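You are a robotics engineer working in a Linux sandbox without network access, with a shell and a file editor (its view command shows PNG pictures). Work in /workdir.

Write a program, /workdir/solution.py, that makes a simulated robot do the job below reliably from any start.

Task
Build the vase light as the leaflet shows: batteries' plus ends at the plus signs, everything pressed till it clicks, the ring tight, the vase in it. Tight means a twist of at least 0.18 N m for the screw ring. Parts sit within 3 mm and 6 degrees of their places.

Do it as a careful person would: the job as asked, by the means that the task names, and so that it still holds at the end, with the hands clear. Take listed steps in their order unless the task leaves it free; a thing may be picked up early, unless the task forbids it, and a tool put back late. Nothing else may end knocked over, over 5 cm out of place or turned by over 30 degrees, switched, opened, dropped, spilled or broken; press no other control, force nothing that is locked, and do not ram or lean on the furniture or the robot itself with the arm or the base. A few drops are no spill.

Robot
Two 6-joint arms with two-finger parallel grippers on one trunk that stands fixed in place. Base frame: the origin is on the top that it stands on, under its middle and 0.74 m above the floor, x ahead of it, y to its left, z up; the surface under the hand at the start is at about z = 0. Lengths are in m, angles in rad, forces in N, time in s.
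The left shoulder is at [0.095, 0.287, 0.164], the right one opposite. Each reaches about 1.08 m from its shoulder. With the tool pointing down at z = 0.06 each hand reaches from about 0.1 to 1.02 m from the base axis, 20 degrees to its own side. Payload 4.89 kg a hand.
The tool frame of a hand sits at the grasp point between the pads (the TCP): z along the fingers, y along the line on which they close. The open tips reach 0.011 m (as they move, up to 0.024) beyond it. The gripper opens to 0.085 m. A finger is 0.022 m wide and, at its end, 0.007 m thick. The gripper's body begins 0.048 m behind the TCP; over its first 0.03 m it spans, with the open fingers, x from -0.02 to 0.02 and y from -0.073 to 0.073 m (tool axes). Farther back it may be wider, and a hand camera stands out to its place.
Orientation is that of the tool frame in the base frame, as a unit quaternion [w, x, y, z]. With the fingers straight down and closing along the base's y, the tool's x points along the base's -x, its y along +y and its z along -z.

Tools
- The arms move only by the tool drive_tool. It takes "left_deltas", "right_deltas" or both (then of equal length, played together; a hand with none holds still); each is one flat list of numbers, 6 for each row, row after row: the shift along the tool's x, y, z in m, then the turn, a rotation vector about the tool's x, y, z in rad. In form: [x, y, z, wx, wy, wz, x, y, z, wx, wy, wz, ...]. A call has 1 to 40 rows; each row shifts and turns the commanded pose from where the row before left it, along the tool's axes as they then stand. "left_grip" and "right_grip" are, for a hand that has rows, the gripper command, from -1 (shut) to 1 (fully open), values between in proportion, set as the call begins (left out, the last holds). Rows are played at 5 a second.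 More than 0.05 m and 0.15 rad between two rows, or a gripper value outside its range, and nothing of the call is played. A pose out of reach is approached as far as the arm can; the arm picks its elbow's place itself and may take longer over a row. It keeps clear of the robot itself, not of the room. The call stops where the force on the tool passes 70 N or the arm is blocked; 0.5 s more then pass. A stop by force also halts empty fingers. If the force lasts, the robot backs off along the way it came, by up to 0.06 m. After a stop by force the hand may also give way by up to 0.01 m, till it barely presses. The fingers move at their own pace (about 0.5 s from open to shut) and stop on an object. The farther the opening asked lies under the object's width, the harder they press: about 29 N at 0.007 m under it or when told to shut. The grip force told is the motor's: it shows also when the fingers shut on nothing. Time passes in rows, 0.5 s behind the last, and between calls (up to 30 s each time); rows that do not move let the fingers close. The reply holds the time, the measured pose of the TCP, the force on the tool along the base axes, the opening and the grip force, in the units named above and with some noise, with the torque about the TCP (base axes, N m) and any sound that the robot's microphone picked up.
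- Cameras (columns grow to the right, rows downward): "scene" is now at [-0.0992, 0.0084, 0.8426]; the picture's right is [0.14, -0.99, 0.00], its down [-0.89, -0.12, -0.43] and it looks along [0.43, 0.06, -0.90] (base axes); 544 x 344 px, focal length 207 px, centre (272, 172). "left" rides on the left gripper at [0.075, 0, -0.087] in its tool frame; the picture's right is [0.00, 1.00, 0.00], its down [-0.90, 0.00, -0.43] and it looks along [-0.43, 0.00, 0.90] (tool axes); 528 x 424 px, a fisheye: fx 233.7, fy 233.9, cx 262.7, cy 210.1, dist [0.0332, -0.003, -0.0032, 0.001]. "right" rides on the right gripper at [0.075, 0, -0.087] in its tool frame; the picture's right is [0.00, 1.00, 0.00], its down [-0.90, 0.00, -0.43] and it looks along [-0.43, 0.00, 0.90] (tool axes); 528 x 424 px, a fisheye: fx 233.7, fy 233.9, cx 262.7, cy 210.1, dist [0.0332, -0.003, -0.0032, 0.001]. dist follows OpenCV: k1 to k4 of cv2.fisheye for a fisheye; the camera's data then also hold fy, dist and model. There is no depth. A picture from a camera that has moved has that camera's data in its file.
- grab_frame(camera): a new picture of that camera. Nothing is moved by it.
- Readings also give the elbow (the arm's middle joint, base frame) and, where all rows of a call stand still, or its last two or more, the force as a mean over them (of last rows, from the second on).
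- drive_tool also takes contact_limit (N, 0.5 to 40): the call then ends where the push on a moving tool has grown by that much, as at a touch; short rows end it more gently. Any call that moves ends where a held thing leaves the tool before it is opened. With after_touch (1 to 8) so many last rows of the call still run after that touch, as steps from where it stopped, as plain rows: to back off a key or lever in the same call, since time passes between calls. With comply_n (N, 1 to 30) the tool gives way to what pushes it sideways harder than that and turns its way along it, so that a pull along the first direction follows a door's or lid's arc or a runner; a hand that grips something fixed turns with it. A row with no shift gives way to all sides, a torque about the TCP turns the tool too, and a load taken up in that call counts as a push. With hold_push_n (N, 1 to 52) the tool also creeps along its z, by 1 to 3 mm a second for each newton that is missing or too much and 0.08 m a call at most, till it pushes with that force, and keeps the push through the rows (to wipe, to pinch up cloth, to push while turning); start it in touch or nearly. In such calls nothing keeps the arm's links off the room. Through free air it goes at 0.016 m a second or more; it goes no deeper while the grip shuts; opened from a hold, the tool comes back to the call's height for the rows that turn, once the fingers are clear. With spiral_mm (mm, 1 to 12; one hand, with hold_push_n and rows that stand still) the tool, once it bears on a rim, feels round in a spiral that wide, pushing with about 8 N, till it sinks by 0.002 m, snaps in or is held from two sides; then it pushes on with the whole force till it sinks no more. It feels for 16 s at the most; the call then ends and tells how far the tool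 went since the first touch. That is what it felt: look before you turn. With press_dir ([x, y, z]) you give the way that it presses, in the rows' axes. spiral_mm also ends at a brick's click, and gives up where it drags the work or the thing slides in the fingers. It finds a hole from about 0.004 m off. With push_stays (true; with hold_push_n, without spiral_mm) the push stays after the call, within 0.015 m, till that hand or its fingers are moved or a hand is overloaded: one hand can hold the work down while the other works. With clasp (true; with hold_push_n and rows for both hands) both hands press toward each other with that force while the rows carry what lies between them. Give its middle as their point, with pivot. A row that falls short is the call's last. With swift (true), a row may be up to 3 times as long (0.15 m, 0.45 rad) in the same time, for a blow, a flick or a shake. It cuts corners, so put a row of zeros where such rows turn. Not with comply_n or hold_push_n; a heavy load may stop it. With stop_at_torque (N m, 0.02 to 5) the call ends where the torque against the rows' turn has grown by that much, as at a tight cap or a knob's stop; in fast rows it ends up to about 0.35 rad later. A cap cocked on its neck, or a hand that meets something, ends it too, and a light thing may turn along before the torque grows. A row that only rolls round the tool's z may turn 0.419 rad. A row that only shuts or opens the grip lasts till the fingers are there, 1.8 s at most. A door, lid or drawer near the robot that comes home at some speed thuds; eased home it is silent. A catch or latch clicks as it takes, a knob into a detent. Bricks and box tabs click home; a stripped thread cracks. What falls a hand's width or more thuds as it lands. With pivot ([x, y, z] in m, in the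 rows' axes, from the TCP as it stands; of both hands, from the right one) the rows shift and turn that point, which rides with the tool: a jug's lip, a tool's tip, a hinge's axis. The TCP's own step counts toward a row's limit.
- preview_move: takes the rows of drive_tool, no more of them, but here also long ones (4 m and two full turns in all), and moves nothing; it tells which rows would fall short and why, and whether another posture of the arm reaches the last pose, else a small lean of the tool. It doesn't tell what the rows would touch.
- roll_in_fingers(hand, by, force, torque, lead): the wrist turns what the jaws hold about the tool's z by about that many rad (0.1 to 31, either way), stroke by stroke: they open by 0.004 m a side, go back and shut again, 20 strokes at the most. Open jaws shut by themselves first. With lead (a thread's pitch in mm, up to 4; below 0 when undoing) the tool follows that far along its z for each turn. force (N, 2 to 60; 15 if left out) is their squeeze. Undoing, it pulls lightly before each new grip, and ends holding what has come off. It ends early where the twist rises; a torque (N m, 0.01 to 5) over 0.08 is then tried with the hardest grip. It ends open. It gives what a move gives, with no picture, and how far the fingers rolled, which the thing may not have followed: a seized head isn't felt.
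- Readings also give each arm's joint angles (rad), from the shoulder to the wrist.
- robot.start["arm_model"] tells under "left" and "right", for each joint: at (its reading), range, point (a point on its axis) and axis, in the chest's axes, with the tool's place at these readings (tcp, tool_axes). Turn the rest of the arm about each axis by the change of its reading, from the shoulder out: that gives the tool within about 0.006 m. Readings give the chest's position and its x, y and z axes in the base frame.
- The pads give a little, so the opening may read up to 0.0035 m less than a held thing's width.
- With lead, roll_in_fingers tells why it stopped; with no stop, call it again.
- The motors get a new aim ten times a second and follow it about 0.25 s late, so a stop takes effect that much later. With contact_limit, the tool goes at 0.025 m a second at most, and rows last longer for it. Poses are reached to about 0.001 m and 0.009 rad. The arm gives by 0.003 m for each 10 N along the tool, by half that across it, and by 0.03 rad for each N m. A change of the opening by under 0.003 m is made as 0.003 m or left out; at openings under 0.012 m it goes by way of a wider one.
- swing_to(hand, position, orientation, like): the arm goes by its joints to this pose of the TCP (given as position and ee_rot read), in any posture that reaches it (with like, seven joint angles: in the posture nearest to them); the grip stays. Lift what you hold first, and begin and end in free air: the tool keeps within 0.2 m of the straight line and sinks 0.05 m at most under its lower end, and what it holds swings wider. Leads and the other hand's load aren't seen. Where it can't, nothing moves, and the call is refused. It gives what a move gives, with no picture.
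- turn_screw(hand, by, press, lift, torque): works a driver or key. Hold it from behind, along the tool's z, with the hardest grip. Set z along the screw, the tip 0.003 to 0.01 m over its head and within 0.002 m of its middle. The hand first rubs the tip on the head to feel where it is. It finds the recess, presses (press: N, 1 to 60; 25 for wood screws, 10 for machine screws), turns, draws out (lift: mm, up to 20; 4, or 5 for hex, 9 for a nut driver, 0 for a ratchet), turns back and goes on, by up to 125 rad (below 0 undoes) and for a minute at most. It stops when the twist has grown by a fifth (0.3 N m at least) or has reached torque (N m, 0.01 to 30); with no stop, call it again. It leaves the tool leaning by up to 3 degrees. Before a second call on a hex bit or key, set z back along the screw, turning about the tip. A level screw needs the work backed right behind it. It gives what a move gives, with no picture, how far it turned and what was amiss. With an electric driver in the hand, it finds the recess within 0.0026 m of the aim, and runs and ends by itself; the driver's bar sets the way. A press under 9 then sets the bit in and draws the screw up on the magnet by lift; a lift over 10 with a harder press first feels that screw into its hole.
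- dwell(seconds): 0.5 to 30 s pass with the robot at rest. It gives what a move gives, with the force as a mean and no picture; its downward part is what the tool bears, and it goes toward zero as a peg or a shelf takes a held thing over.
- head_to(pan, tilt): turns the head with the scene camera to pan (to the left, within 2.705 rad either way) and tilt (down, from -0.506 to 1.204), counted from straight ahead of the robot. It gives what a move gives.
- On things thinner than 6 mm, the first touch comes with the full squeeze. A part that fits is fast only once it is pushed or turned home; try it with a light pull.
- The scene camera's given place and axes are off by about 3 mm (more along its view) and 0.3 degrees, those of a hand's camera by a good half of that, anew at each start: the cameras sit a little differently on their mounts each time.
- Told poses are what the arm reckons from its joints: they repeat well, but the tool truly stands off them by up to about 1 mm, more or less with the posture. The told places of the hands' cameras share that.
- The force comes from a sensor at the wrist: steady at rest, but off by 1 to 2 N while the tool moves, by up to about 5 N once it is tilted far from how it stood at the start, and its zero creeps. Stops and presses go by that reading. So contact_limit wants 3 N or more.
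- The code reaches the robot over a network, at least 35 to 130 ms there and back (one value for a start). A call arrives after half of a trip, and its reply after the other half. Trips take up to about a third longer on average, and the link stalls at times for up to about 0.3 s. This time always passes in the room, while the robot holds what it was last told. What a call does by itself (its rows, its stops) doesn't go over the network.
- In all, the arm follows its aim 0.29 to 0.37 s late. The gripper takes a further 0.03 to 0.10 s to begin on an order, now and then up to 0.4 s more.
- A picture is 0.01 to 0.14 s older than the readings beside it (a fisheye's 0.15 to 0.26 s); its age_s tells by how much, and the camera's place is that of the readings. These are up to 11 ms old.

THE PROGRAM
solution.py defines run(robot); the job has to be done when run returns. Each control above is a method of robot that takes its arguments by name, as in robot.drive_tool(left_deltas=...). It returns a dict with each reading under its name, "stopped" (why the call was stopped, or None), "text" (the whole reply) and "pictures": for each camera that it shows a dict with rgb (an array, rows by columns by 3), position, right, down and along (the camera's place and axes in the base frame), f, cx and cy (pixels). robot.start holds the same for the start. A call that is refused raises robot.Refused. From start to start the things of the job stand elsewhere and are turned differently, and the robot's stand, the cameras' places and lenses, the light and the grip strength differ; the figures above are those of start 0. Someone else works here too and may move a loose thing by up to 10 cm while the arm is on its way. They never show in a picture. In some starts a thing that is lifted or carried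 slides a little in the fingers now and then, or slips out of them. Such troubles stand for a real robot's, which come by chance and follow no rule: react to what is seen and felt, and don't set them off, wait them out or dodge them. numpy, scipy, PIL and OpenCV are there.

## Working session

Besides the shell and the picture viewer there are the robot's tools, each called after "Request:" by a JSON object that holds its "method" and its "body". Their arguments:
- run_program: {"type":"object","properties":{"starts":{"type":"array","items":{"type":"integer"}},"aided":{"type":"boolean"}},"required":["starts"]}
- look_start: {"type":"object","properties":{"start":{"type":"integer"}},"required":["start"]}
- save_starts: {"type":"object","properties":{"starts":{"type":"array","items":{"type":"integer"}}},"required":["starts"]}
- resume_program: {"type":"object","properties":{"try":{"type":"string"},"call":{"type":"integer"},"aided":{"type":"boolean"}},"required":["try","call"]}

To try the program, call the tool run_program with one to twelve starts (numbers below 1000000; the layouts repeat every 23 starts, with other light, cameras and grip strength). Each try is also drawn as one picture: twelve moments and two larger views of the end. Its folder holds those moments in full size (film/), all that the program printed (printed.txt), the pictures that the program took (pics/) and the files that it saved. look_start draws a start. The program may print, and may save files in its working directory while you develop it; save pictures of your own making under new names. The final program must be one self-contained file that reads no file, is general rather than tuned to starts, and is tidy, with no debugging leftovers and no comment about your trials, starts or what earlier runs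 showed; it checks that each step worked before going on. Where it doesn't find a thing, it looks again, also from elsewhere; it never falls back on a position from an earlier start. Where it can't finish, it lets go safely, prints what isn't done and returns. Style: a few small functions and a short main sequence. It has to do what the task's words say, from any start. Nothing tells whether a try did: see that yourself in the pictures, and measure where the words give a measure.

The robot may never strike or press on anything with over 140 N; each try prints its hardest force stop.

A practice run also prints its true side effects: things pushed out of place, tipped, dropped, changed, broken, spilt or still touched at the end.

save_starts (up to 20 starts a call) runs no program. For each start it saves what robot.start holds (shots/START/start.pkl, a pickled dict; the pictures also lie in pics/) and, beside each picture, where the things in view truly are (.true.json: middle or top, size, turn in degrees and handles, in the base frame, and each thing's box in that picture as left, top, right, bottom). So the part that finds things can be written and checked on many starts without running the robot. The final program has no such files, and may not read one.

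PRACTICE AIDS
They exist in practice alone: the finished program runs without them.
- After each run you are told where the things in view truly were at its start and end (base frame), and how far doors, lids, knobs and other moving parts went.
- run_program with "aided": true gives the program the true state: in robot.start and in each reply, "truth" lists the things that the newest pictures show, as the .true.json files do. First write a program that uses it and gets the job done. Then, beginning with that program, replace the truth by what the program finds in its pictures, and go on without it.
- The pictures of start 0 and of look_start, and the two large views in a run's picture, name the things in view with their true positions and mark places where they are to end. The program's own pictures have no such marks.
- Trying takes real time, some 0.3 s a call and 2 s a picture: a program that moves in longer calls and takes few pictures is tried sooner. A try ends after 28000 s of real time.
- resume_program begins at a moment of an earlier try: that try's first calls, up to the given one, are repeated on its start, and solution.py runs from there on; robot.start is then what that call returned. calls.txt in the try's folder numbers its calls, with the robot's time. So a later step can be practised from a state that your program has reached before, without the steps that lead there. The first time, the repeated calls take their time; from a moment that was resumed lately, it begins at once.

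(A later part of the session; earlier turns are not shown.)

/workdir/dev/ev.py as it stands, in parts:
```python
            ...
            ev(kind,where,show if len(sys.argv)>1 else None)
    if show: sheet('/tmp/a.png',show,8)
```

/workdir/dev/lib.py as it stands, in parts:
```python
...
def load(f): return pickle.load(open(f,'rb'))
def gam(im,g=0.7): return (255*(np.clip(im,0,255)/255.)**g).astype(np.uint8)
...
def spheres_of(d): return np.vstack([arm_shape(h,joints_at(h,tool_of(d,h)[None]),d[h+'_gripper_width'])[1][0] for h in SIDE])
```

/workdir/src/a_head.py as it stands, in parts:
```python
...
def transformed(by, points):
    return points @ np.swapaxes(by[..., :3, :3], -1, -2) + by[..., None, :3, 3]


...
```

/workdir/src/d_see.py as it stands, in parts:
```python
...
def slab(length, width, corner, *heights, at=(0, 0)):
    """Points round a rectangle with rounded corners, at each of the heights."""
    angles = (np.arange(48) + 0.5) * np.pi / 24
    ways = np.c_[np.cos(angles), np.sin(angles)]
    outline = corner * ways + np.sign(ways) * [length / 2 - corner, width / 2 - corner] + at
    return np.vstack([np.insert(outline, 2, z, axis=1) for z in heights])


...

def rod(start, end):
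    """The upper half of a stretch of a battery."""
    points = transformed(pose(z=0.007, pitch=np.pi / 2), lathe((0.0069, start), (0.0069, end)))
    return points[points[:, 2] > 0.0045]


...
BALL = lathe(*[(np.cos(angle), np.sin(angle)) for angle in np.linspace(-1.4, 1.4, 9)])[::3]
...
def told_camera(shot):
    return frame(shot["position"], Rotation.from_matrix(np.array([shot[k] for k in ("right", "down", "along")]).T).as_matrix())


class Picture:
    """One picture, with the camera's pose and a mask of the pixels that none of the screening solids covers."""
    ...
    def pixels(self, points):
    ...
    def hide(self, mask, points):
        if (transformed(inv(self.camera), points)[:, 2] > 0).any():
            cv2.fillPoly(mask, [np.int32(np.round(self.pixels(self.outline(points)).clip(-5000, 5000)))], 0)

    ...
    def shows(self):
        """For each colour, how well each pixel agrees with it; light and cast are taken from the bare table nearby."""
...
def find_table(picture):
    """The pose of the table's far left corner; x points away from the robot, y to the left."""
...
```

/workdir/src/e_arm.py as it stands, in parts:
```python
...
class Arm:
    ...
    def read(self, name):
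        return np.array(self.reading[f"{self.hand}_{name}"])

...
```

```bash
cd /workdir; cat src/f_job.py; ls src dev; cat dev/build.sh dev/aided.py dev/hook.py
```

```text
# ---------------------------------------------------------------------------- choosing grips and places

def grips(part, lean=0.0, across=False):
    """Poses of the TCP in the part's frame; across also gives those over the handle's length."""
    count = 24 if part.handle[0] == part.handle[1] else 4 if across and part == COVER else 2
    return pose(*part.grip_at) @ spins(count) @ pose(z=-0.016, pitch=lean) @ pose(z=0.016) @ TOOL_DOWN


def rate_picks(arm, part, place, tools):
    blocks = arm.room.blocks(without=[part, PLINTH] if place[2, 3] > 0.01 else [part])
    return arm.rate(place @ tools, blocks, max(part.opening_for(tool) for tool in tools))


def rate_seats(arm, part, plinth, tools):
    beside = [(other.on(plinth), other.size, other.corner) for other in STEPS[STEPS.index(COVER):STEPS.index(part)]
              if other.seat[:2] != part.seat[:2]]
    merit = arm.rate(part.on(plinth) @ tools, arm.room.blocks(without=[PLINTH, part]) + beside, part.width_in(tools[0]) + 0.012)
    return np.min([np.roll(merit, k) for k in range(6)], 0) if part == RING else merit  # the ring needs room to be turned


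def can_seat(arms, part, plinth):
    return any(np.isfinite(rate_seats(arm, part, plinth, grips(part))).any() for arm in arms)


def direct_grip(arms, part, place, plinth):
    """The arm and the grip that can both take the part from this place and seat it, or None."""
    options = []
    for arm in arms:
        seats = rate_seats(arm, part, plinth, grips(part))
        merit = rate_picks(arm, part, place, grips(part)) + (seats if part.kind == "battery" else seats.max())
        merit += RANDOM.uniform(0, 0.5, len(merit)) + 1.5 * (arm.mount is not None)
        options.append((merit.max(), arm, grips(part)[merit.argmax()]))
    merit, arm, grip = max(options, key=lambda option: option[0])
    return (arm, grip) if np.isfinite(merit) else None


def any_grip(arms, part, place):
    """The arm and the most upright grip that can take the part from this place."""
    for lean in (0, 0.2, 0.35, 0.5):
        tools = np.concatenate([grips(part, lean, across=True), grips(part, -lean, across=True)])
        merit = np.array([rate_picks(arm, part, place, tools) for arm in arms])
        if np.isfinite(merit).any():
            which, i = np.unravel_index(np.argmax(merit + RANDOM.uniform(0, 0.5, merit.shape)), merit.shape)
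            return arms[which], tools[i]
    raise Trouble(f"no hand gets at the {part.name}")


def free_spot(arm, suits=lambda spot: True):
    """A bare place on the table, near the hand, where it can set its load down and that suits."""
    part = arm.load
    spots = [pose(*(arm.aim[:2, 3] + RANDOM.normal(0, 0.25, 2)), 0, RANDOM.uniform(-np.pi, np.pi)) for _ in range(2000)]
    for spot in sorted(spots, key=lambda spot: apart(spot, arm.aim)):
        if arm.room.is_bare(spot, part, 0.04) and rate_picks(arm, part, spot, inv(arm.held)[None])[0] > -2 and suits(spot):
            return spot
    raise Trouble(f"there is no free place for the {part.name}")


def plan_shift(arms):
    """An arm, a grip and a short, free slide of the plinth after which all parts can be seated."""
    room = arms[0].room
    start = room.places[PLINTH]
    batteries = [part for part, place in room.places.items() if part.kind == "battery"
                 and any(np.isfinite(rate_picks(arm, part, place, grips(part))).any() for arm in arms)]

    def suits(plinth):
        return (all(direct_grip(arms, part, room.places[part], plinth) for part in batteries)
                and all(can_seat(arms, part, plinth) for part in STEPS if part not in room.fitted))

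    slides = RANDOM.normal(0, [0.08, 0.08, 0.7], (1500, 3))
    for x, y, yaw in sorted(slides, key=lambda slide: norm(slide * [1, 1, 0.06])):
        way = line(start, start @ pose(x, y, yaw=yaw))
        if room.can_slide(way) and suits(way[-1]) and suits(start @ pose(0.7 * x, 0.7 * y, yaw=0.7 * yaw)):
            for arm in arms:
                merit = np.min([rate_picks(arm, PLINTH, place, grips(PLINTH)) for place in (start, *way)], 0)
                if np.isfinite(merit).any():
                    return arm, grips(PLINTH)[merit.argmax()], way[-1]
    raise Trouble("the plinth stands where the hands can't work on it")


# ---------------------------------------------------------------------------- taking and putting down

def home_in(arm, thing, goal, opening=None):
    """Comes down to just short of goal(), looking at the thing twice; False if the thing has been moved."""
    if arm.mount is None and not arm.load:
        arm.room.calibrate(arm)
    planned = goal()
    arm.travel(approach(planned), opening)
    for height in (HOVER, NEAR):
        if height == NEAR:
            arm.move(backed(goal(), NEAR))
        if not arm.room.locate(arm, thing) or norm(step_between(planned, goal()) * [1, 1, 1, 0.1, 0.1, 0.1]) > 0.025:
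            arm.rise(planned[2, 3] + HOVER)
            return False
    return True


def take(arm, part, grip):
    """Grips the part; False if it is not where it was."""
    room = arm.room
    if not home_in(arm, part, lambda: room.places[part] @ grip, part.opening_for(grip)):
        return False
    goal = room.places[part] @ grip
    arm.settle(backed(goal, 0.03))
    arm.feel(0.03, spacing=0.004)
    short = step_between(arm.tool, goal)[2]
    if short > 0.009:
        raise Trouble(f"the fingers don't get down beside the {part.name}")
    arm.drive(opening=0.0, rest=1)
    arm.opening, arm.load, arm.held = part.width_in(grip), part, inv(goal) @ room.places.pop(part)
    arm.check_grip()
    return True


def release(arm, rise):
    part = arm.load
    arm.room.places[part] = arm.tool @ arm.held
    arm.load = None
    arm.drive(opening=arm.opening + (0.006 if part.kind == "battery" else 0.012), rest=1)
    arm.move(backed(arm.aim, rise))


def set_down(arm, spot):
    goal = spot @ inv(arm.held)
    arm.travel(approach(goal))
    arm.move(pose(z=0.025) @ goal)
    arm.drive(line(arm.aim, pose(z=-0.006) @ goal, 0.002), contact_limit=4)
    arm.check_grip()
    arm.held = inv(arm.tool) @ spot
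    release(arm, HOVER)


def shift_plinth(arms):
    arm, grip, goal = plan_shift(arms)
    if take(arm, PLINTH, grip):
        arm.drive(line(arm.aim, goal @ inv(arm.held), 0.012), rest=2)
        release(arm, HOVER)
        arm.room.locate(arm, PLINTH)


def fetch(arms, part):
    """Ends with the part in a hand that can seat it; what stands awkwardly is first moved."""
    room = arms[0].room
    for _ in range(8):
        place, plinth = room.search(arms, part), room.search(arms, PLINTH)
        plan = direct_grip(arms, part, place, plinth)
        arm, grip = plan or any_grip(arms, part, place)
        if not plan and (part.kind == "battery" and grip[2, 2] < -0.99 or not can_seat(arms, part, plinth)):
            shift_plinth(arms)
        elif take(arm, part, grip):
            arm.move(backed(arm.aim, HOVER))
            if plan:
                return arm
            set_down(arm, free_spot(arm, lambda spot: direct_grip(arms, part, spot, plinth)))
    raise Trouble(f"the {part.name} could not be picked up")


# ---------------------------------------------------------------------------- fitting

def bring_over_seat(arm):
    """Carries the load to just over its seat; gives the TCP's pose with the part at home."""
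    room, part = arm.room, arm.load
    turns = spins(24 if part.is_round else 2 if part == COVER else 1)
    for _ in range(4):
        plinth = room.search([arm], PLINTH)
        merit = rate_seats(arm, part, plinth, turns @ inv(arm.held))
        if part == RING:
            merit += 3 * np.nan_to_num(joints_at(arm.hand, part.on(plinth) @ turns @ inv(arm.held))[:, 5])
        if np.isinf(merit).all():
            set_down(arm, free_spot(arm))
            break

        def home():
            return part.on(room.places[PLINTH]) @ turns[merit.argmax()] @ inv(arm.held)

        if home_in(arm, PLINTH, home):
            return home()
    raise Trouble(f"the {part.name} can't be brought over its place")


def press_home(arm, part):
    """Presses a part that lies loosely in its place with the shut fingertips."""
    top = part.on(arm.room.places[PLINTH])[:3, 3] + (part.size[2] + FINGERTIPS) * UP
    arm.drive(opening=0.0, rest=1)
    arm.settle(frame(top + (part.rests + 0.006) * UP, arm.aim[:3, :3]))
    arm.feel(part.rests + 0.021, 30, 0.0012)
    arm.move(frame(top + 0.03 * UP, arm.aim[:3, :3]))


def seat(arm):
    room, part = arm.room, arm.load
    home = bring_over_seat(arm)
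    arm.settle(backed(home, 0.022))
    arm.clicked = False
    touched = arm.feel(0.028, 5, 0.002)
    arm.check_grip()
    high = step_between(arm.tool, home)[2]
    print(part.name, "touch", (step_between(arm.tool, home)[:3] * 1000).round(1), touched)
    if not (touched or arm.clicked) or high > part.rests + 0.004:
        raise Trouble(f"the {part.name} does not go in")
    if part.rests and not arm.clicked:
        arm.feel(high + 0.012, 22, 0.0012)
        print(part.name, "pressed", (step_between(arm.tool, home)[:3] * 1000).round(1), arm.clicked)
    if part == RING and not any(run_down(arm) and tighten(arm) for _ in range(2)):
        print("NO CLICK ring not tight")
    room.fitted.append(part)
    release(arm, NEAR)
    del room.places[part]
    room.locate(arm, PLINTH)
    if part.rests and not arm.clicked:
        print("NO CLICK", part.name)
        press_home(arm, part)
        print("NO CLICK, pressed", arm.clicked)
    arm.rise(home[2, 3] + HOVER)


def roll_range(arm):
    """How far the hand can roll back and ahead where it stands."""
    angles = np.linspace(-6, 6, 121)
    joints = joints_at(arm.hand, arm.aim) - np.outer(angles, np.eye(6)[5])
    room = arm.clearance(joints, arm.room.blocks(without=[PLINTH]), arm.opening + 0.012, other=arm.other.spheres()[0])
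    blocked = angles[room < min(0.001, room[60] - 0.002)]
    return blocked[blocked < 0].max(initial=-6) + 0.1, blocked[blocked > 0].min(initial=6) - 0.1


def run_down(arm):
    """Turns the ring, which stands on its thread, stroke by stroke till it meets its stop; False if it meets none."""
    start, turned, angle = arm.aim, 0.0, 0.0
    first, last = roll_range(arm)

    def turn_to(goal, pace, press, **options):
        stroke = np.linspace(angle, goal, int(abs(goal - angle) / pace) + 2)[1:]
        sunk = np.minimum(turned + np.maximum(stroke - angle, 0), THREAD_ANGLE) * THREAD_PITCH / (2 * np.pi)
        stopped = arm.drive([start @ pose(z=z + press, yaw=a) for a, z in zip(stroke, sunk)], **options)
        return joints_at(arm.hand, start)[5] - joints_at(arm.hand, arm.aim)[5], stopped

    for _ in range(40):
        if angle > last - 0.3:
            arm.drive(opening=RING.handle[0] + 0.012, rest=1)
            angle, _ = turn_to(first, 0.4, 0)
            arm.drive(opening=0.0, rest=1)
            arm.opening = RING.handle[0]
        quick = THREAD_ANGLE - 1.3 - turned
        goal, pace = (min(last, angle + quick), 0.3) if quick > 0.3 else (last, 0.08)
        now, stopped = turn_to(goal, pace, 0.0015, stop_at_torque=0.12)
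        turned, angle = turned + now - angle, now
        print("ring", round(turned, 2), round(angle, 2), arm.read("moment"), arm.read("contact_force"))
        if stopped and (last - angle > 0.3 or turned > THREAD_ANGLE + 4):
            return True
        if turned > THREAD_ANGLE + 6:
            break
    return False


def tighten(arm):
    """Twists the ring in small steps, bearing down on it so that the plinth stays."""
    arm.drive([backed(arm.aim, -0.005)], rest=2)
    for _ in range(7):
        arm.drive([arm.aim @ pose(yaw=0.04)], rest=2)
        print("tighten", arm.read("moment"), arm.read("contact_force"))
        if arm.read("moment")[2] > 0.32:
            break
    twist = arm.read("moment")[2]
    arm.drive([backed(arm.aim, 0.005)])
    return twist > 0.25


def back_off(arms):
    for arm in arms:
        if arm.aim[2, 3] < 0.13 and not arm.load and arm.read("grasp_force") > 5:
            arm.drive(opening=min(arm.read("gripper_width") + 0.008, 0.085), rest=1)
        arm.rise(0.2)


def fit(arms, part):
    for attempt in range(4):
        try:
            return seat(next((arm for arm in arms if arm.load), None) or fetch(arms, part))
        except Trouble as trouble:
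            print(f"{part.name}: {trouble}")
            back_off(arms)
            if part in arms[0].room.fitted:
                return
    raise Trouble(f"the {part.name} is not in its place")


def run(robot):
    room = Room(robot)
    arms = [Arm(robot, hand, room) for hand in SIDE]
    arms[0].other, arms[1].other = arms[1], arms[0]
    try:
        for arm in arms:
            arm.move(pose(z=0.1) @ arm.aim)
        room.survey(arms)
        for part in STEPS:
            fit(arms, part)
    except Trouble as trouble:
        print("Not done:", trouble)
dev:
aided.py
allfake.sh
base0.py
base1.py
build.sh
cal.py
chk1.py
chk2.py
cols.py
data.py
dims.py
ev.py
evp.py
evs.py
fake.py
feas.py
fit1.pkl
fit1.py
fit2.py
fm_both.pkl
fm_hull.pkl
geo.py
hook.py
index.pkl
index.py
kin.py
layouts.py
lib.py
mounts.pkl
mounts.py
pads.py
probe.sh
probe_head.py
sheet.py
show.py
t.py

src:
a_head.py
b_kit.py
c_body.py
d_see.py
d_z_room.py
e_arm.py
f_job.py
#!/bin/bash
# build.sh [aided|spy|final]
cd /workdir; cat src/*.py > solution.py
[ "$1" = aided ] && cat dev/aided.py >> solution.py
[ "$1" != final ] && cat dev/hook.py >> solution.py
python3 -c "import ast;ast.parse(open('solution.py').read())"; wc -l solution.py

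# ---- practice only: the eyes are fed with the truth
def true_pose(t):
    k=t['name'].split()[-1]; yaw=np.radians(t['yaw'])+(np.pi/2 if k=='battery' else 0)
    return pose(*t['centre'][:2],t['centre'][2]-0.007 if k=='battery' else max(0,t['foot_top_z'][0]),yaw)
def _notice(self,picture):
    seen=[]
    for t in self.robot.truth:
        P=true_pose(t); k=t['name'].split()[-1]
        if 'holder' in t['name'] or t['name'].startswith(('corner','dome')): continue
        parts=[p for p in STEPS+[PLINTH] if p.kind==k and p not in self.fitted and p not in seen and not any(a.load==p for a in self.arms)]
        if k=='battery':
            if P[2,3]>0.0105: continue
            parts.sort(key=lambda p: apart(self.places[p],P) if p in self.places else 0.03)
        if parts and P[2,3]<0.02: self.places[parts[0]]=P; seen.append(parts[0])
    return seen
def _locate(self,arm,part):
    seen=self.notice(self.picture(arm))
    if arm.load:
        for t in self.robot.truth:
            if t['name'].split()[-1]==arm.load.kind:
                c=transformed(inv(arm.tool),np.array([t['centre']]))[0]; d=c-transformed(arm.held,np.array([[0,0,arm.load.size[2]/2]]))[0]
                if 0.0015<norm(d*[1,0,1])<0.015 and abs(d[1])<.004: arm.held=pose(d[0]*(abs(d[0])>.0013),0,d[2])@arm.held; print('slid',arm.load.name,(d*1000).round(1))
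    if part in seen: return True
    print('not seen',part.name); self.lost(part,self.places[part]); return False
def _leaflet(self,scene):
    t=[t for t in self.robot.truth+(self.robot.start.get('truth') or []) if t['name']=='leaflet']
    if not t: return pose(.515,.36 if self.table[1,3]<1.04 else .38)
    return pose(*t[0]['centre'][:2],0,np.radians(t[0]['yaw']+90))@pose(-.0965)
Room.notice=_notice; Room.locate=_locate; Room.find_leaflet=_leaflet

# ---- practice only: a log of all calls and the pictures with their truth
import pickle as _pk, sys as _sys, time as _time
_LOG=open('log.txt','w',buffering=1); _print=print
def print(*a):
    _print(*a,file=_LOG); s=' '.join(map(str,a))
    if (': ' in s and not s.startswith(('#',' '))) or s.startswith(('slid','NO CL','cpu','not seen')): _print(s[:120])
class _Spy:
    def __init__(s,r): s._r=r; s.start=r.start; s.Refused=r.Refused; s.truth=r.start.get('truth') or []; s.n=0; s.last={k:v for k,v in r.start.items() if k!='pictures'}; s.seen={}
    def __getattr__(s,name):
        def call(**kw):
            f=_sys._getframe(1); who=[]; room=None; part=None
            while f and len(who)<9:
                who.append(f.f_code.co_name); o=f.f_locals.get('self')
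                if isinstance(o,Room): room=o
                if part is None and isinstance(f.f_locals.get('part'),Part): part=f.f_locals['part'].name
                f=f.f_back
            who=[w for w in who if w not in('drive','follow','run_route','picture','_core_run','run','fit','<module>','_locate','_run_code','_run_module_as_main')][:3]
            r=getattr(s._r,name)(**kw); s.n+=1
            if name=='grab_frame':
                s.truth=r.get('truth') or []; c=kw['camera']
                _pk.dump(dict(pic=r['pictures'][c],truth=s.truth,pose=s.last,who=who,part=part,camera=c,n=s.n,
                    arms={a.hand:dict(aim=a.aim,opening=a.opening,load=a.load and a.load.name,held=a.held,mount=a.mount) for a in room.arms},table=room.table,leaflet=room.leaflet,
                    places={p.name:v for p,v in room.places.items()},fitted=[p.name for p in room.fitted]),open(f'p{s.n:03d}.pkl','wb'))
                print(f'#{s.n} pic {c} {part} {who}')
                for t in s.truth:
                    k=t['name']; cur=(t['centre'],t['yaw'],t['tilt'])
                    if k!='battery' and k in s.seen and k.split()[-1] in [p.kind for p in STEPS+[PLINTH]] and norm(np.subtract(cur[0],s.seen[k][0]))>0.0025 and not any(a.load and a.load.kind==k.split()[-1] for a in room.arms): print('      moved',k,s.seen[k],'->',cur)
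                    s.seen[k]=cur
                    for a in room.arms:
                        if a.load and a.load.kind==k.split()[-1] and norm(np.subtract(t['centre'],a.tool[:3,3]))<0.08:
                            print('      in hand',k,(transformed(inv(a.tool),np.array([t['centre']]))[0]*1000).round(1),'tilt',t['tilt'],'size',t['size'],t['foot_top_z'])
            else:
                s.last={k:v for k,v in r.items() if k!='pictures'}; h='left' if 'left_deltas' in kw else 'right'
                ex=[l for l in r['text'].split('\n') if not l.startswith(('t:','left_','right_','chest','head','left joints','right joints'))]
                print(f"#{s.n} t{r['t']:.0f} {h[0]} {'<'.join(who)} n{len(kw.get(h+'_deltas',[]))//6}",r[h+'_position'],'F',r[h+'_contact_force'],'w',r[h+'_gripper_width'],r[h+'_grasp_force'],*[e[:150] for e in ex])
            return r
        return call
_core_run=run
def run(robot):
    t=_time.process_time(); _core_run(_Spy(robot)); print('cpu',round(_time.process_time()-t,1))
```

```bash
cd /workdir; cat dev/data.py dev/evs.py dev/index.py dev/lib.py; cat dev/allfake.sh dev/fake.py; ls runs; cat shots/0/pics/*scene*.true.json | head -c 3000
```

```text
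from lib import *
np.set_printoptions(precision=2,suppress=True,linewidth=170)
INDEX=load('/workdir/dev/index.pkl')
PARTS={p.name:p for p in STEPS+[PLINTH]}
def true_pose(t):
    k=t['name'].split()[-1]; yaw=np.radians(t['yaw'])+(np.pi/2 if k=='battery' else 0)
    return pose(*t['centre'][:2],t['centre'][2]-0.007 if k=='battery' else max(0,t['foot_top_z'][0]),yaw)
def truths(d,kind): return [true_pose(t) for t in d['truth'] if t['name'].split()[-1]==kind and 'holder' not in t['name']]
def finger_screens(tool,width):
    return [transformed(tool,slab(0.025,0.15,0,-0.05,0.024,at=(0,s*(width/2+0.0745)))) for s in (-1,1)]+[transformed(tool,slab(0.044,0.2,0,-0.06,-0.047))]
def screens_of(d):
    out=[]
    for h,a in d['arms'].items():
        T=tool_of(d['pose'],h); S=arm_shape(h,joints_at(h,T[None]),a['opening'],PARTS.get(a['load']))[1][0]
        if h==d['camera']: S=S[:HAND.start]; out+=finger_screens(T,d['pose'][h+'_gripper_width'])
        out+=[s[:3]+BALL*(s[3]+.004) for s in S]
    return out
NOMINAL=frame([.075,0,-.0866],Rotation.from_matrix(np.array([[0,1,0],[-.9026,0,-.4305],[-.4305,0,.9026]]).T).as_matrix())
def pic_of(d,mount=None): return Picture(d['pic'],told_camera(d['pic']) if d['camera']=='scene' else tool_of(d['pose'],d['camera'])@(NOMINAL if mount is None else mount),screens_of(d))
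def crop(P,solids,size=70,scale=3,extra=None):
    c=P.pixels(np.vstack(solids)).mean(0); o=c-size/2
    M=np.array([[scale,0,-o[0]*scale],[0,scale,-o[1]*scale]])
    im=cv2.warpAffine(gam(P.shot['rgb'],.75)[:,:,::-1],M,(int(size*scale),)*2,flags=cv2.INTER_CUBIC)
    if extra!='plain':
      for r in P.match_edges([[(0,s) for s in solids]],pose(),2):
        q=(P.pixels(r[None,:3])[0]-o)*scale; cv2.circle(im,tuple(np.int32(q.round())),1,(0,0,255) if r[7]>2 else (255,0,255),-1)
    return im

def bary(V,Q):
    """each Q as a blend of two of the vertices V"""
    W=np.zeros((len(Q),len(V)))
    for k,q in enumerate(Q):
        D=V-q; n=norm(D,axis=1); i=n.argmin()
        if n[i]<1e-7: W[k,i]=1; continue
        c=D@D[i]/n/n[i]+n*1e-4; j=c.argmin()
        if c[j]>-0.999:
            U=D/n[:,None]; C=U@U.T; i,j=np.unravel_index(C.argmin(),C.shape)
        W[k,i]=n[j]/(n[i]+n[j]); W[k,j]=n[i]/(n[i]+n[j])
    return W
MOUNTS=load('/workdir/dev/fm_hull.pkl')
def cases(kind,where,step=1):
    """(picture, true pose, tool, dict) for views of that kind: 'hover','near','hand','seated'"""
    out=[]
    for r in INDEX:
        if (r['run'],r['camera']) not in MOUNTS or r['who'] not in('home_in','seat'): continue
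        if where=='hand':
            if not r['load'] or PARTS[r['load']].kind!=kind: continue
        elif where=='seated':
            if r['who']!='seat': continue
        elif PARTS[r['part']].kind!=kind: continue
        d=load('/workdir/'+r['f']); T=tool_of(d['pose'],d['camera']); t=truths(d,kind)
        if not t: continue
        t=min(t,key=lambda t:apart(t,T)); high=T[2,3]-t[2,3]-([p for p in PARTS.values() if p.kind==kind][0].grip_at[2])
        if kind=='plinth': high=T[2,3]-(.1 if r['load']=='vase' or 'vase' in d['fitted'] else 0)-.03
        if where=='hover' and high<.1 or where=='near' and high>.1: continue
        if where=='seated' and PARTS[d['fitted'][-1]].kind!=kind: continue
        if apart(t,T)>(.1 if kind=='plinth' else .012): continue
        d['f']=r['f']; d['mount']=MOUNTS[r['run'],r['camera']]; out.append((d,t,T))
    return out[::step]
def load_screen(d,T):
    a=d['arms'][d['camera']]
    if not a['load']: return []
    p=PARTS[a['load']]
    return [transformed(T@a['held'],slab(p.size[0]+.004,p.size[1]+.004,p.corner,-.004,p.size[2]))]
def solids_of(kind,d):
    S=[SHAPES[kind]]
    if kind=='plinth': S=S+[[(c,transformed(pose(*p.seat),s)) for c,s in SHAPES[p.kind]] for p in map(PARTS.get,d['fitted']) if p.kind!='battery']
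    return S
from data import *
from layouts import layout
import time
E=[];SC=[];t0=time.time(); MS=[]
for k in range(60):
    d=load(f'shots/{k}/start.pkl'); P=Picture(d['pictures']['scene'],told_camera(d['pictures']['scene']),[s[:3]+BALL*(s[3]+.004) for s in spheres_of(d)]+[transformed(f,slab(*z[:2],c,0,z[2])) for f,z,c in CAMERA_POST])
    T=find_table(P); L=find_leaflet(P,T); t=[t for t in layout(k%23) if t['name']=='leaflet']; SC.append(P.last)
    if L is None: print(k,'none',P.last); continue
    if t:
        e=step_between(pose(*t[0]['centre'][:2],0,np.radians(t[0]['yaw']+90))@pose(-.0965),L)[[0,1,5]]*1000; E.append(e)
        if abs(e[:2]).max()>25: print(k,e,P.last)
    else: print(k,(inv(T)@L)[:2,3],P.last)
    if k>22 and (norm(T[:2,3]-TT[k%23][:2,3])>.04): print(k,'table',T[:2,3],TT[k%23][:2,3])
    TT=globals().setdefault('TT',{}); TT[k]=T
    for h in SIDE: m,s=find_mount(d['pictures'][h],inv(tool_of(d,h))@told_camera(d['pictures'][h])); MS.append([*step_between(NOMINAL,m)*1000,s])
print(np.mean(E,0),np.std(E,0),np.abs(E).max(0),np.percentile(SC,[0,10,50]),(time.time()-t0)/60); MS=np.array(MS); print(MS.mean(0),MS.std(0),np.sort(MS[:,6])[:8])
print([ (TT[k][:2,3].round(2).tolist()) for k in range(23)])
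from lib import *
rows=[]
for f in sorted(glob.glob('/workdir/runs/*/p[0-9][0-9][0-9].pkl')):
    d=load(f)
    if 'who' not in d or 'arms' not in d or not d['truth']: continue
    c=d['camera']; a=d['arms'].get(c)
    rows.append(dict(f=f[9:],who=d['who'][0] if d['who'] else '',chain=d['who'],part=d['part'],camera=c,load=a and a['load'],z=a and round(a['aim'][2,3],3),fitted=len(d['fitted']),run=f.split('/')[3]))
pickle.dump(rows,open('/workdir/dev/index.pkl','wb'))
import collections
print(len(rows),collections.Counter(r['run'] for r in rows)); print(collections.Counter((r['who'],r['part'],r['load']) for r in rows))
import sys,pickle,glob,os
sys.path.insert(0,'/workdir/dev'); sys.path.insert(0,'/workdir')
exec(compile(''.join(open(f).read() for f in sorted(glob.glob('/workdir/src/*.py'))),'core','exec'))
from sheet import sheet
def load(f): return pickle.load(open(f,'rb'))
def gam(im,g=0.7): return (255*(np.clip(im,0,255)/255.)**g).astype(np.uint8)
def tool_of(d,h): return frame(d[h+'_position'],Rotation.from_quat(np.roll(d[h+'_ee_rot'],-1)).as_matrix())
def spheres_of(d): return np.vstack([arm_shape(h,joints_at(h,tool_of(d,h)[None]),d[h+'_gripper_width'])[1][0] for h in SIDE])
cd /workdir; (timeout 500 python3 dev/fake.py 0 1 2 3 4 5 6 7 8 9 10 > /tmp/f1.txt 2>&1 & timeout 500 python3 dev/fake.py 11 12 13 14 15 16 17 18 19 20 21 22 > /tmp/f2.txt 2>&1; wait); cat /tmp/f1.txt /tmp/f2.txt | sed 's/calls.*pics [0-9]*//; s/(0.00,-*0) //g'| cut -c1-260
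from lib import *
import lib,time,io,contextlib
from layouts import layout
exec(open('/workdir/dev/aided.py').read(),lib.__dict__)
class Fake:
    class Refused(Exception): pass
    def __init__(s,k):
        s.start=load(f'shots/{k}/start.pkl'); s.truth=[dict(t) for t in layout(k%23)]; s.T={h:tool_of(s.start,h) for h in SIDE}; s.w={h:.085 for h in SIDE}; s.t=0; s.held={}; s.n=0; s.pics=0; s.log=[]
        if not any(t['name']=='dimmer knob' for t in s.truth): s.truth.append(dict(name='dimmer knob',centre=[.45,.35,.009],yaw=0,foot_top_z=[0,.017]))
    def reply(s,stopped=None,text=''):
        r=dict(stopped=stopped,text=text,t=s.t)
        for h in SIDE:
            r[h+'_position']=s.T[h][:3,3]; r[h+'_ee_rot']=np.roll(Rotation.from_matrix(s.T[h][:3,:3]).as_quat(),1); r[h+'_gripper_width']=s.w[h]; r[h+'_moment']=[0,0,.4]; r[h+'_contact_force']=[0,0,0]
        return r
    def grab_frame(s,camera): s.pics+=1; return dict(pictures={camera:s.start['pictures']['scene']})
    def drive_tool(s,**kw):
        h='left' if 'left_deltas' in kw else 'right'; rows=np.reshape(kw[h+'_deltas'],(-1,6)); assert len(rows)<=40; s.n+=1; s.t+=len(rows)*.2+.6
        assert norm(rows[:,:3],axis=1).max()<=.05 and (norm(rows[:,3:],axis=1).max()<=.15 or (abs(rows[:,3:5]).max()<1e-6 and abs(rows[:,5]).max()<.419)),rows
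        if h+'_grip' in kw:
            w=(kw[h+'_grip']+1)*.0425; s.w[h]=w
            if w==0:
                t=min([t for t in s.truth if t['name'].split()[-1] in [p.kind for p in STEPS+[PLINTH]]],key=lambda t:norm(lib.true_pose(t)[:2,3]+(lib.true_pose(t)[:2,:2]@COLLAR if 'plinth' in t['name'] else 0)-s.T[h][:2,3])+(.002 if t['foot_top_z'][0]>.02 and 'ring' not in t['name'] or 'plinth' in t['name'] else 0))
                p=[p for p in STEPS+[PLINTH] if p.kind==t['name'].split()[-1]][0]; s.w[h]=p.handle[1]; s.held[h]=(t,inv(s.T[h])@lib.true_pose(t),p)
                if p==COVER and abs(s.held[h][1][1,0])>.7: s.w[h]=.03
                if not s.log or s.log[-1]!=h[0]+':'+p.kind[:3]: s.log.append(h[0]+':'+p.kind[:3]+('' if s.T[h][2,2]<-.99 else '/%.1f'%np.arccos(-s.T[h][2,2])))
            else: s.held.pop(h,None)
        stop=None; text='snap'
        for r in rows:
            N=stepped(s.T[h],r)
            if 'contact_limit' in kw and h in s.held:
                t,rel,p=s.held[h]; P=N@rel; pl=[lib.true_pose(t) for t in s.truth if 'plinth' in t['name']][0]
                if P[2,3]<(p.seat[2] if p.seat and apart(P,pl)<.09 else 0)-.0005: stop='force'; text+=" on the row's line"; break
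            if 'stop_at_torque' in kw:
                s.ring=getattr(s,'ring',0)+r[5]
                if s.ring>12.55: stop='torque'; break
            s.T[h]=N
        if h in s.held:
            t,rel,p=s.held[h]; P=s.T[h]@rel
            if p==PLINTH: s.log.append('(%.2f,%.0f)'%(apart(P,lib.true_pose(t)),np.degrees(step_between(P,lib.true_pose(t))[5])))
            t['centre']=[*P[:2,3],P[2,3]+.007]; t['foot_top_z']=[P[2,3],0]; t['yaw']=np.degrees(np.arctan2(P[1,0],P[0,0]))-(90 if p.kind=='battery' else 0)
        return s.reply(stop,text)
lib.Room.is_bare=lambda self,spot,part,margin:(lambda r,l: -.85+r<l[0]<-r and l[1]<-r and gap_to_blocks(np.array([[[*spot[:2,3],.01,r]]]),self.blocks())[0]>0 and min(norm(spot[:2,3]-shoulder_of(h)[:2]) for h in SIDE)>.08+r)(np.hypot(*part.size[:2])/2+margin,(inv(self.table)@spot)[:2,3])
_cs=lib.Room.can_slide
def cs(self,way):
    l=transformed(inv(self.table),TABLE_GRID); self.bare=(l[...,0]<0)&(l[...,0]>-.85)&(l[...,1]<0)
    for h in SIDE: self.bare&=norm(TABLE_GRID[...,:2]-shoulder_of(h)[:2],axis=2)>.09
    return _cs(self,way)
lib.Room.can_slide=cs
for k in (map(int,sys.argv[1:]) if len(sys.argv)>1 else range(23)):
    f=Fake(k); t=time.time(); out=io.StringIO()
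    with contextlib.redirect_stdout(out): lib.run(f)
    print(k,'cpu %.0f'%(time.time()-t),'t %.0f'%f.t,'calls',f.n,'pics',f.pics,*f.log,[l for l in out.getvalue().split('\n') if ':' in l],flush=True)
002_start1
004_start0
005_start0
007_start0
008_start0
009_start0
010_start0
011_start0
012_start3
012_start5
012_start8
013_start5
014_start3
015_start0
016_start1
016_start12
016_start3
016_start4
016_start5
016_start6
017_start4
018_start4
019_start101
019_start104
019_start121
019_start126
019_start143
019_start155
019_start165
019_start205
019_start48
019_start76
020_start0
{"time_s": 0.0, "things": [{"name": "walnut plinth", "centre": [0.187, 0.051, 0.021], "size": [0.2, 0.11, 0.042], "yaw": 93.0, "tilt": 0, "foot_top_z": [0.0, 0.042], "box": [245, 180, 295, 211]}, {"name": "diffuser cap", "centre": [0.28, -0.123, 0.008], "size": [0.041, 0.041, 0.015], "yaw": -128.0, "tilt": 0, "foot_top_z": [0.0, 0.015], "box": [307, 177, 317, 186]}, {"name": "orange bud vase", "centre": [0.368, -0.207, 0.058], "size": [0.056, 0.056, 0.115], "yaw": -107.0, "tilt": 0, "foot_top_z": [0.0, 0.115], "box": [327, 153, 343, 171]}, {"name": "battery", "centre": [0.446, 0.343, 0.015], "size": [0.014, 0.05, 0.014], "yaw": -104.0, "tilt": 11, "foot_top_z": [0.007, 0.023], "box": [214, 133, 222, 142]}, {"name": "battery", "centre": [0.436, 0.301, 0.015], "size": [0.014, 0.05, 0.014], "yaw": -104.0, "tilt": 11, "foot_top_z": [0.007, 0.023], "box": [223, 135, 230, 145]}, {"name": "battery cover", "centre": [0.319, 0.299, 0.01], "size": [0.086, 0.061, 0.019], "yaw": 30.0, "tilt": 0, "foot_top_z": [0.0, 0.019], "box": [213, 153, 230, 172]}, {"name": "lamp puck", "centre": [0.416, -0.083, 0.012], "size": [0.032, 0.032, 0.023], "yaw": 98.0, "tilt": 0, "foot_top_z": [0.0, 0.023], "box": [302, 149, 309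, 157]}, {"name": "screw ring", "centre": [0.186, -0.12, 0.016], "size": [0.056, 0.056, 0.032], "yaw": -94.0, "tilt": 0, "foot_top_z": [0.0, 0.032], "box": [304, 194, 318, 208]}, {"name": "dimmer knob", "centre": [0.123, 0.259, 0.009], "size": [0.022, 0.022, 0.017], "yaw": -167.0, "tilt": 0, "foot_top_z": [0.0, 0.017]}, {"name": "leaflet", "centre": [0.608, -0.11, 0.133], "size": [0.42, 0.193, 0.265], "yaw": -94.0, "tilt": 0, "foot_top_z": [0.0, 0.265], "box": [269, 64, 379, 146]}, {"name": "cell holder", "centre": [0.441, 0.323, 0.006], "size": [0.09, 0.072, 0.011], "yaw": -104.0, "tilt": 0, "foot_top_z": [0.0, 0.011], "box": [211, 131, 234, 148]}]}
```

View /workdir/start0/pics/000_scene.png

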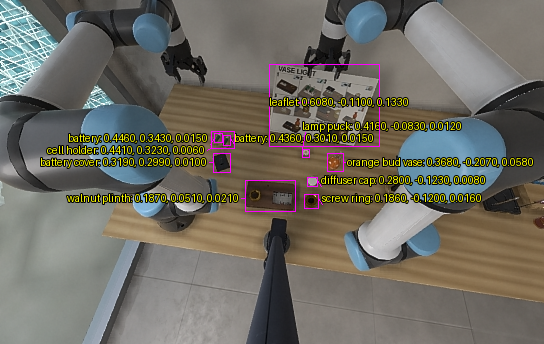

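```bash
cd /workdir; python3 - <<'EOF'
import re
s=open('src/d_see.py').read()
s=s.replace('''        if (transformed(inv(self.camera), points)[:, 2] > 0).any():
''','''        points = points[transformed(inv(self.camera), points)[:, 2] > 0.01]
        if len(points) > 8:
''')
s=s.replace('''def rod(start''','''def block_points(foot, size, corner):
    return transformed(foot, slab(*size[:2], corner, *np.linspace(0, size[2], 5)))


def rod(start''')
open('src/d_see.py','w').write(s)
s=open('dev/evs.py').read()
s=s.replace("[transformed(f,slab(*z[:2],c,0,z[2])) for f,z,c in CAMERA_POST]","[block_points(*b) for b in CAMERA_POST]")
open('dev/evs.py','w').write(s)
EOF
time python3 dev/evs.py
```

```text
6 [-0.25 -0.73] 0.9321824
21 [-0.28 -0.76] 0.9270108
24 table [0.28 0.47] [0.33 0.42]
27 table [0.8  0.58] [1.07 0.49]
29 [-0.26 -0.72] 0.93009365
32 table [1.12 0.36] [1.19 0.06]
35 [ 201.52 -618.45 -841.76] 0.6210518
35 table [0.95 0.55] [0.04 0.15]
43 table [1.12 0.36] [1.11 0.28]
44 [-0.28 -0.76] 0.9515454
47 table [0.14 0.6 ] [0.33 0.42]
50 table [0.79 0.58] [1.07 0.49]
52 [-0.25 -0.72] 0.9369917
55 table [1.1  0.35] [1.19 0.06]
58 table [-0.09  0.53] [0.04 0.15]
[  4.04 -10.13 -21.94] [ 27.32  82.92 112.96] [201.52 618.45 841.76] [0.62 0.87 0.92] 0.25691832304000856
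[ 0.01  0.06  0.18  0.32  0.06 -0.07  0.86] [0.91 0.94 1.87 1.23 1.14 0.98 0.03] [0.7  0.75 0.76 0.78 0.79 0.79 0.8  0.81]
[[0.77, 0.69], [0.33, 0.42], [0.77, 0.59], [1.11, 0.36], [1.07, 0.49], [0.78, 0.89], [0.76, 0.99], [1.12, 0.37], [0.79, 0.54], [1.19, 0.06], [1.1, 0.37], [0.78, 0.49], [0.04, 0.15], [1.12, 0.36], [1.1, 0.36], [1.12, 0.37], [1.11, 0.35], [1.11, 0.36], [1.11, 0.36], [0.78, 0.6], [1.11, 0.28], [0.78, 1.08], [0.79, 0.53]]
real	0m15.783s
user	0m15.477s
sys	0m0.804s
```

```bash
cd /workdir; cat dev/sheet.py; grep -n "def find_table" -A22 src_v1/d_see.py; grep -n "def wood" -B2 -A22 src_v1/d_see.py; cat > dev/t.py <<'EOF'
from data import *
ims=[]
for k in [1,24,12,35,58,9,32,4,27]:
    d=load(f'shots/{k}/start.pkl'); P=Picture(d['pictures']['scene'],told_camera(d['pictures']['scene']),[s[:3]+BALL*(s[3]+.004) for s in spheres_of(d)]+[block_points(*b) for b in CAMERA_POST])
    T=find_table(P)
    im=gam(P.shot['rgb'])[:,:,::-1].copy(); w=(P.shows['wood']*P.open>.5); im[w]=im[w]*.6+[0,100,0]
    for ln in ([[x,0,0] for x in np.linspace(-1,0,30)],[[0,y,0] for y in np.linspace(-1.5,0,30)]):
        cv2.polylines(im,[np.int32(P.pixels(transformed(T,np.array(ln))))],False,(0,0,255),1)
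    cv2.putText(im,str(k),(5,20),0,.7,(0,255,255),2); ims.append(im)
cv2.imwrite('/tmp/a.png',np.vstack([np.hstack(ims[i:i+3]) for i in (0,3,6)]))
EOF
python3 dev/t.py
```

```text
import sys,cv2,numpy as np
def sheet(out,files,cols=2,scale=1.0,rot=False):
    ims=[cv2.imread(f) if isinstance(f,str) else f for f in files]
    ims=[cv2.resize(i[::-1,::-1] if rot else i,None,fx=scale,fy=scale,interpolation=cv2.INTER_CUBIC) for i in ims]
    h=max(i.shape[0] for i in ims); w=max(i.shape[1] for i in ims)
    W=np.zeros((h*((len(ims)+cols-1)//cols),w*cols,3),np.uint8)
    for k,i in enumerate(ims): W[h*(k//cols):h*(k//cols)+i.shape[0],w*(k%cols):w*(k%cols)+i.shape[1]]=i
    cv2.imwrite(out,W)
if __name__=='__main__':
    sheet(sys.argv[1],sys.argv[5:],int(sys.argv[2]),float(sys.argv[3]),sys.argv[4]=='r')
66:def find_table(picture):
67-    """The pose of the table's far left corner; x points away from the robot, y to the left."""
68-    wood = np.uint8(picture.sample(picture.wood, TABLE_GRID) > 0.5)
69-    wood = cv2.morphologyEx(cv2.medianBlur(wood, 3), cv2.MORPH_OPEN, np.ones((9, 9), np.uint8))
70-    _, labels, stats, _ = cv2.connectedComponentsWithStats(wood)
71-    points = TABLE_GRID[(stats[labels, cv2.CC_STAT_AREA] > 800) & (wood > 0)][::5, :2]
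72-    yaws = np.radians(np.arange(-70, 70, 0.5))
73-    yaw = yaws[np.argmin([np.ptp(points @ [np.cos(yaw), np.sin(yaw)]) for yaw in yaws])]
74-    return pose(yaw=yaw) @ pose(*(points @ pose(yaw=yaw)[:2, :2]).max(0))
75-
```

View /tmp/a.png

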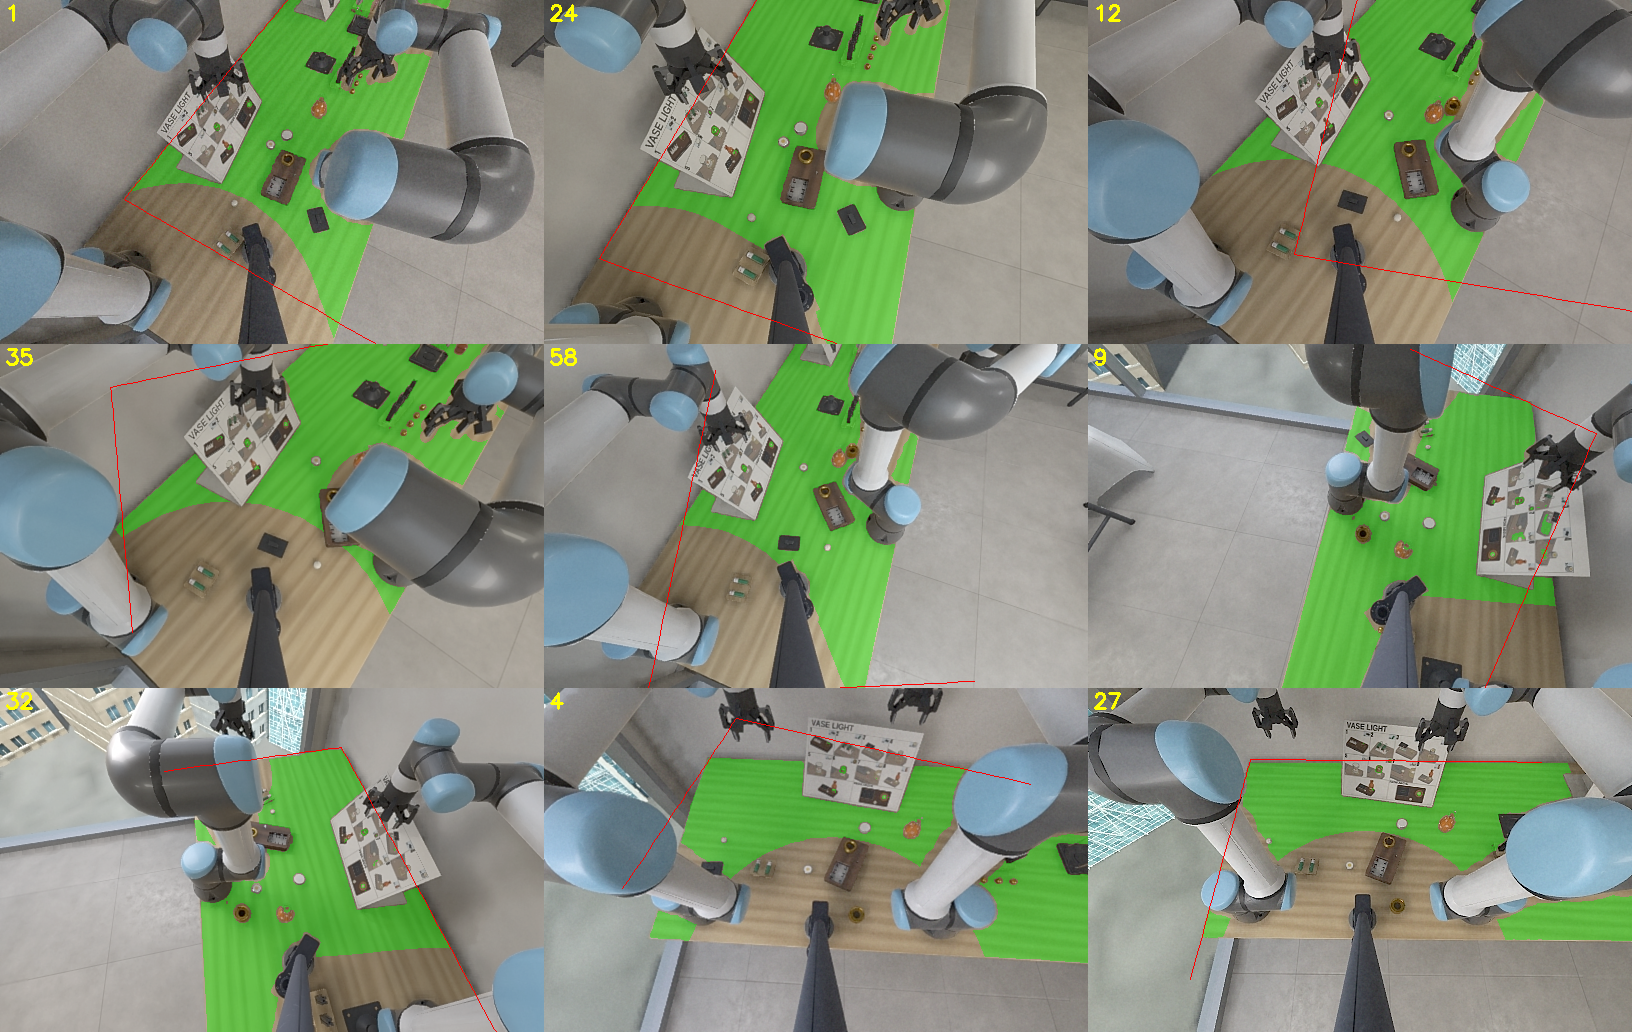

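```bash
cd /workdir; sed -i 's/+\[block_points(\*b) for b in CAMERA_POST\]//' dev/evs.py dev/t.py; python3 dev/evs.py
```

```text
6 [-0.25 -0.72] 0.9285063
21 [-0.28 -0.76] 0.9270101
24 table [0.21 0.55] [0.14 0.62]
29 [-0.26 -0.72] 0.93008244
44 [-0.28 -0.76] 0.9515457
52 [-0.25 -0.72] 0.93700874
[ 0.69  1.19 -8.56] [ 4.98  4.78 19.6 ] [11.9  12.29 41.99] [0.82 0.87 0.92] 0.2581175525983175
[ 0.01  0.06  0.18  0.32  0.06 -0.07  0.86] [0.91 0.94 1.87 1.23 1.14 0.98 0.03] [0.7  0.75 0.76 0.78 0.79 0.79 0.8  0.81]
[[0.77, 0.69], [0.14, 0.62], [0.77, 0.59], [1.11, 0.36], [0.78, 0.59], [0.78, 0.89], [0.77, 0.98], [1.12, 0.37], [0.78, 0.54], [1.11, 0.36], [1.1, 0.37], [0.78, 0.49], [0.13, 0.61], [1.12, 0.36], [1.1, 0.36], [1.12, 0.37], [1.11, 0.35], [1.11, 0.36], [1.11, 0.36], [0.78, 0.6], [1.11, 0.37], [0.78, 1.08], [0.78, 0.54]]
```

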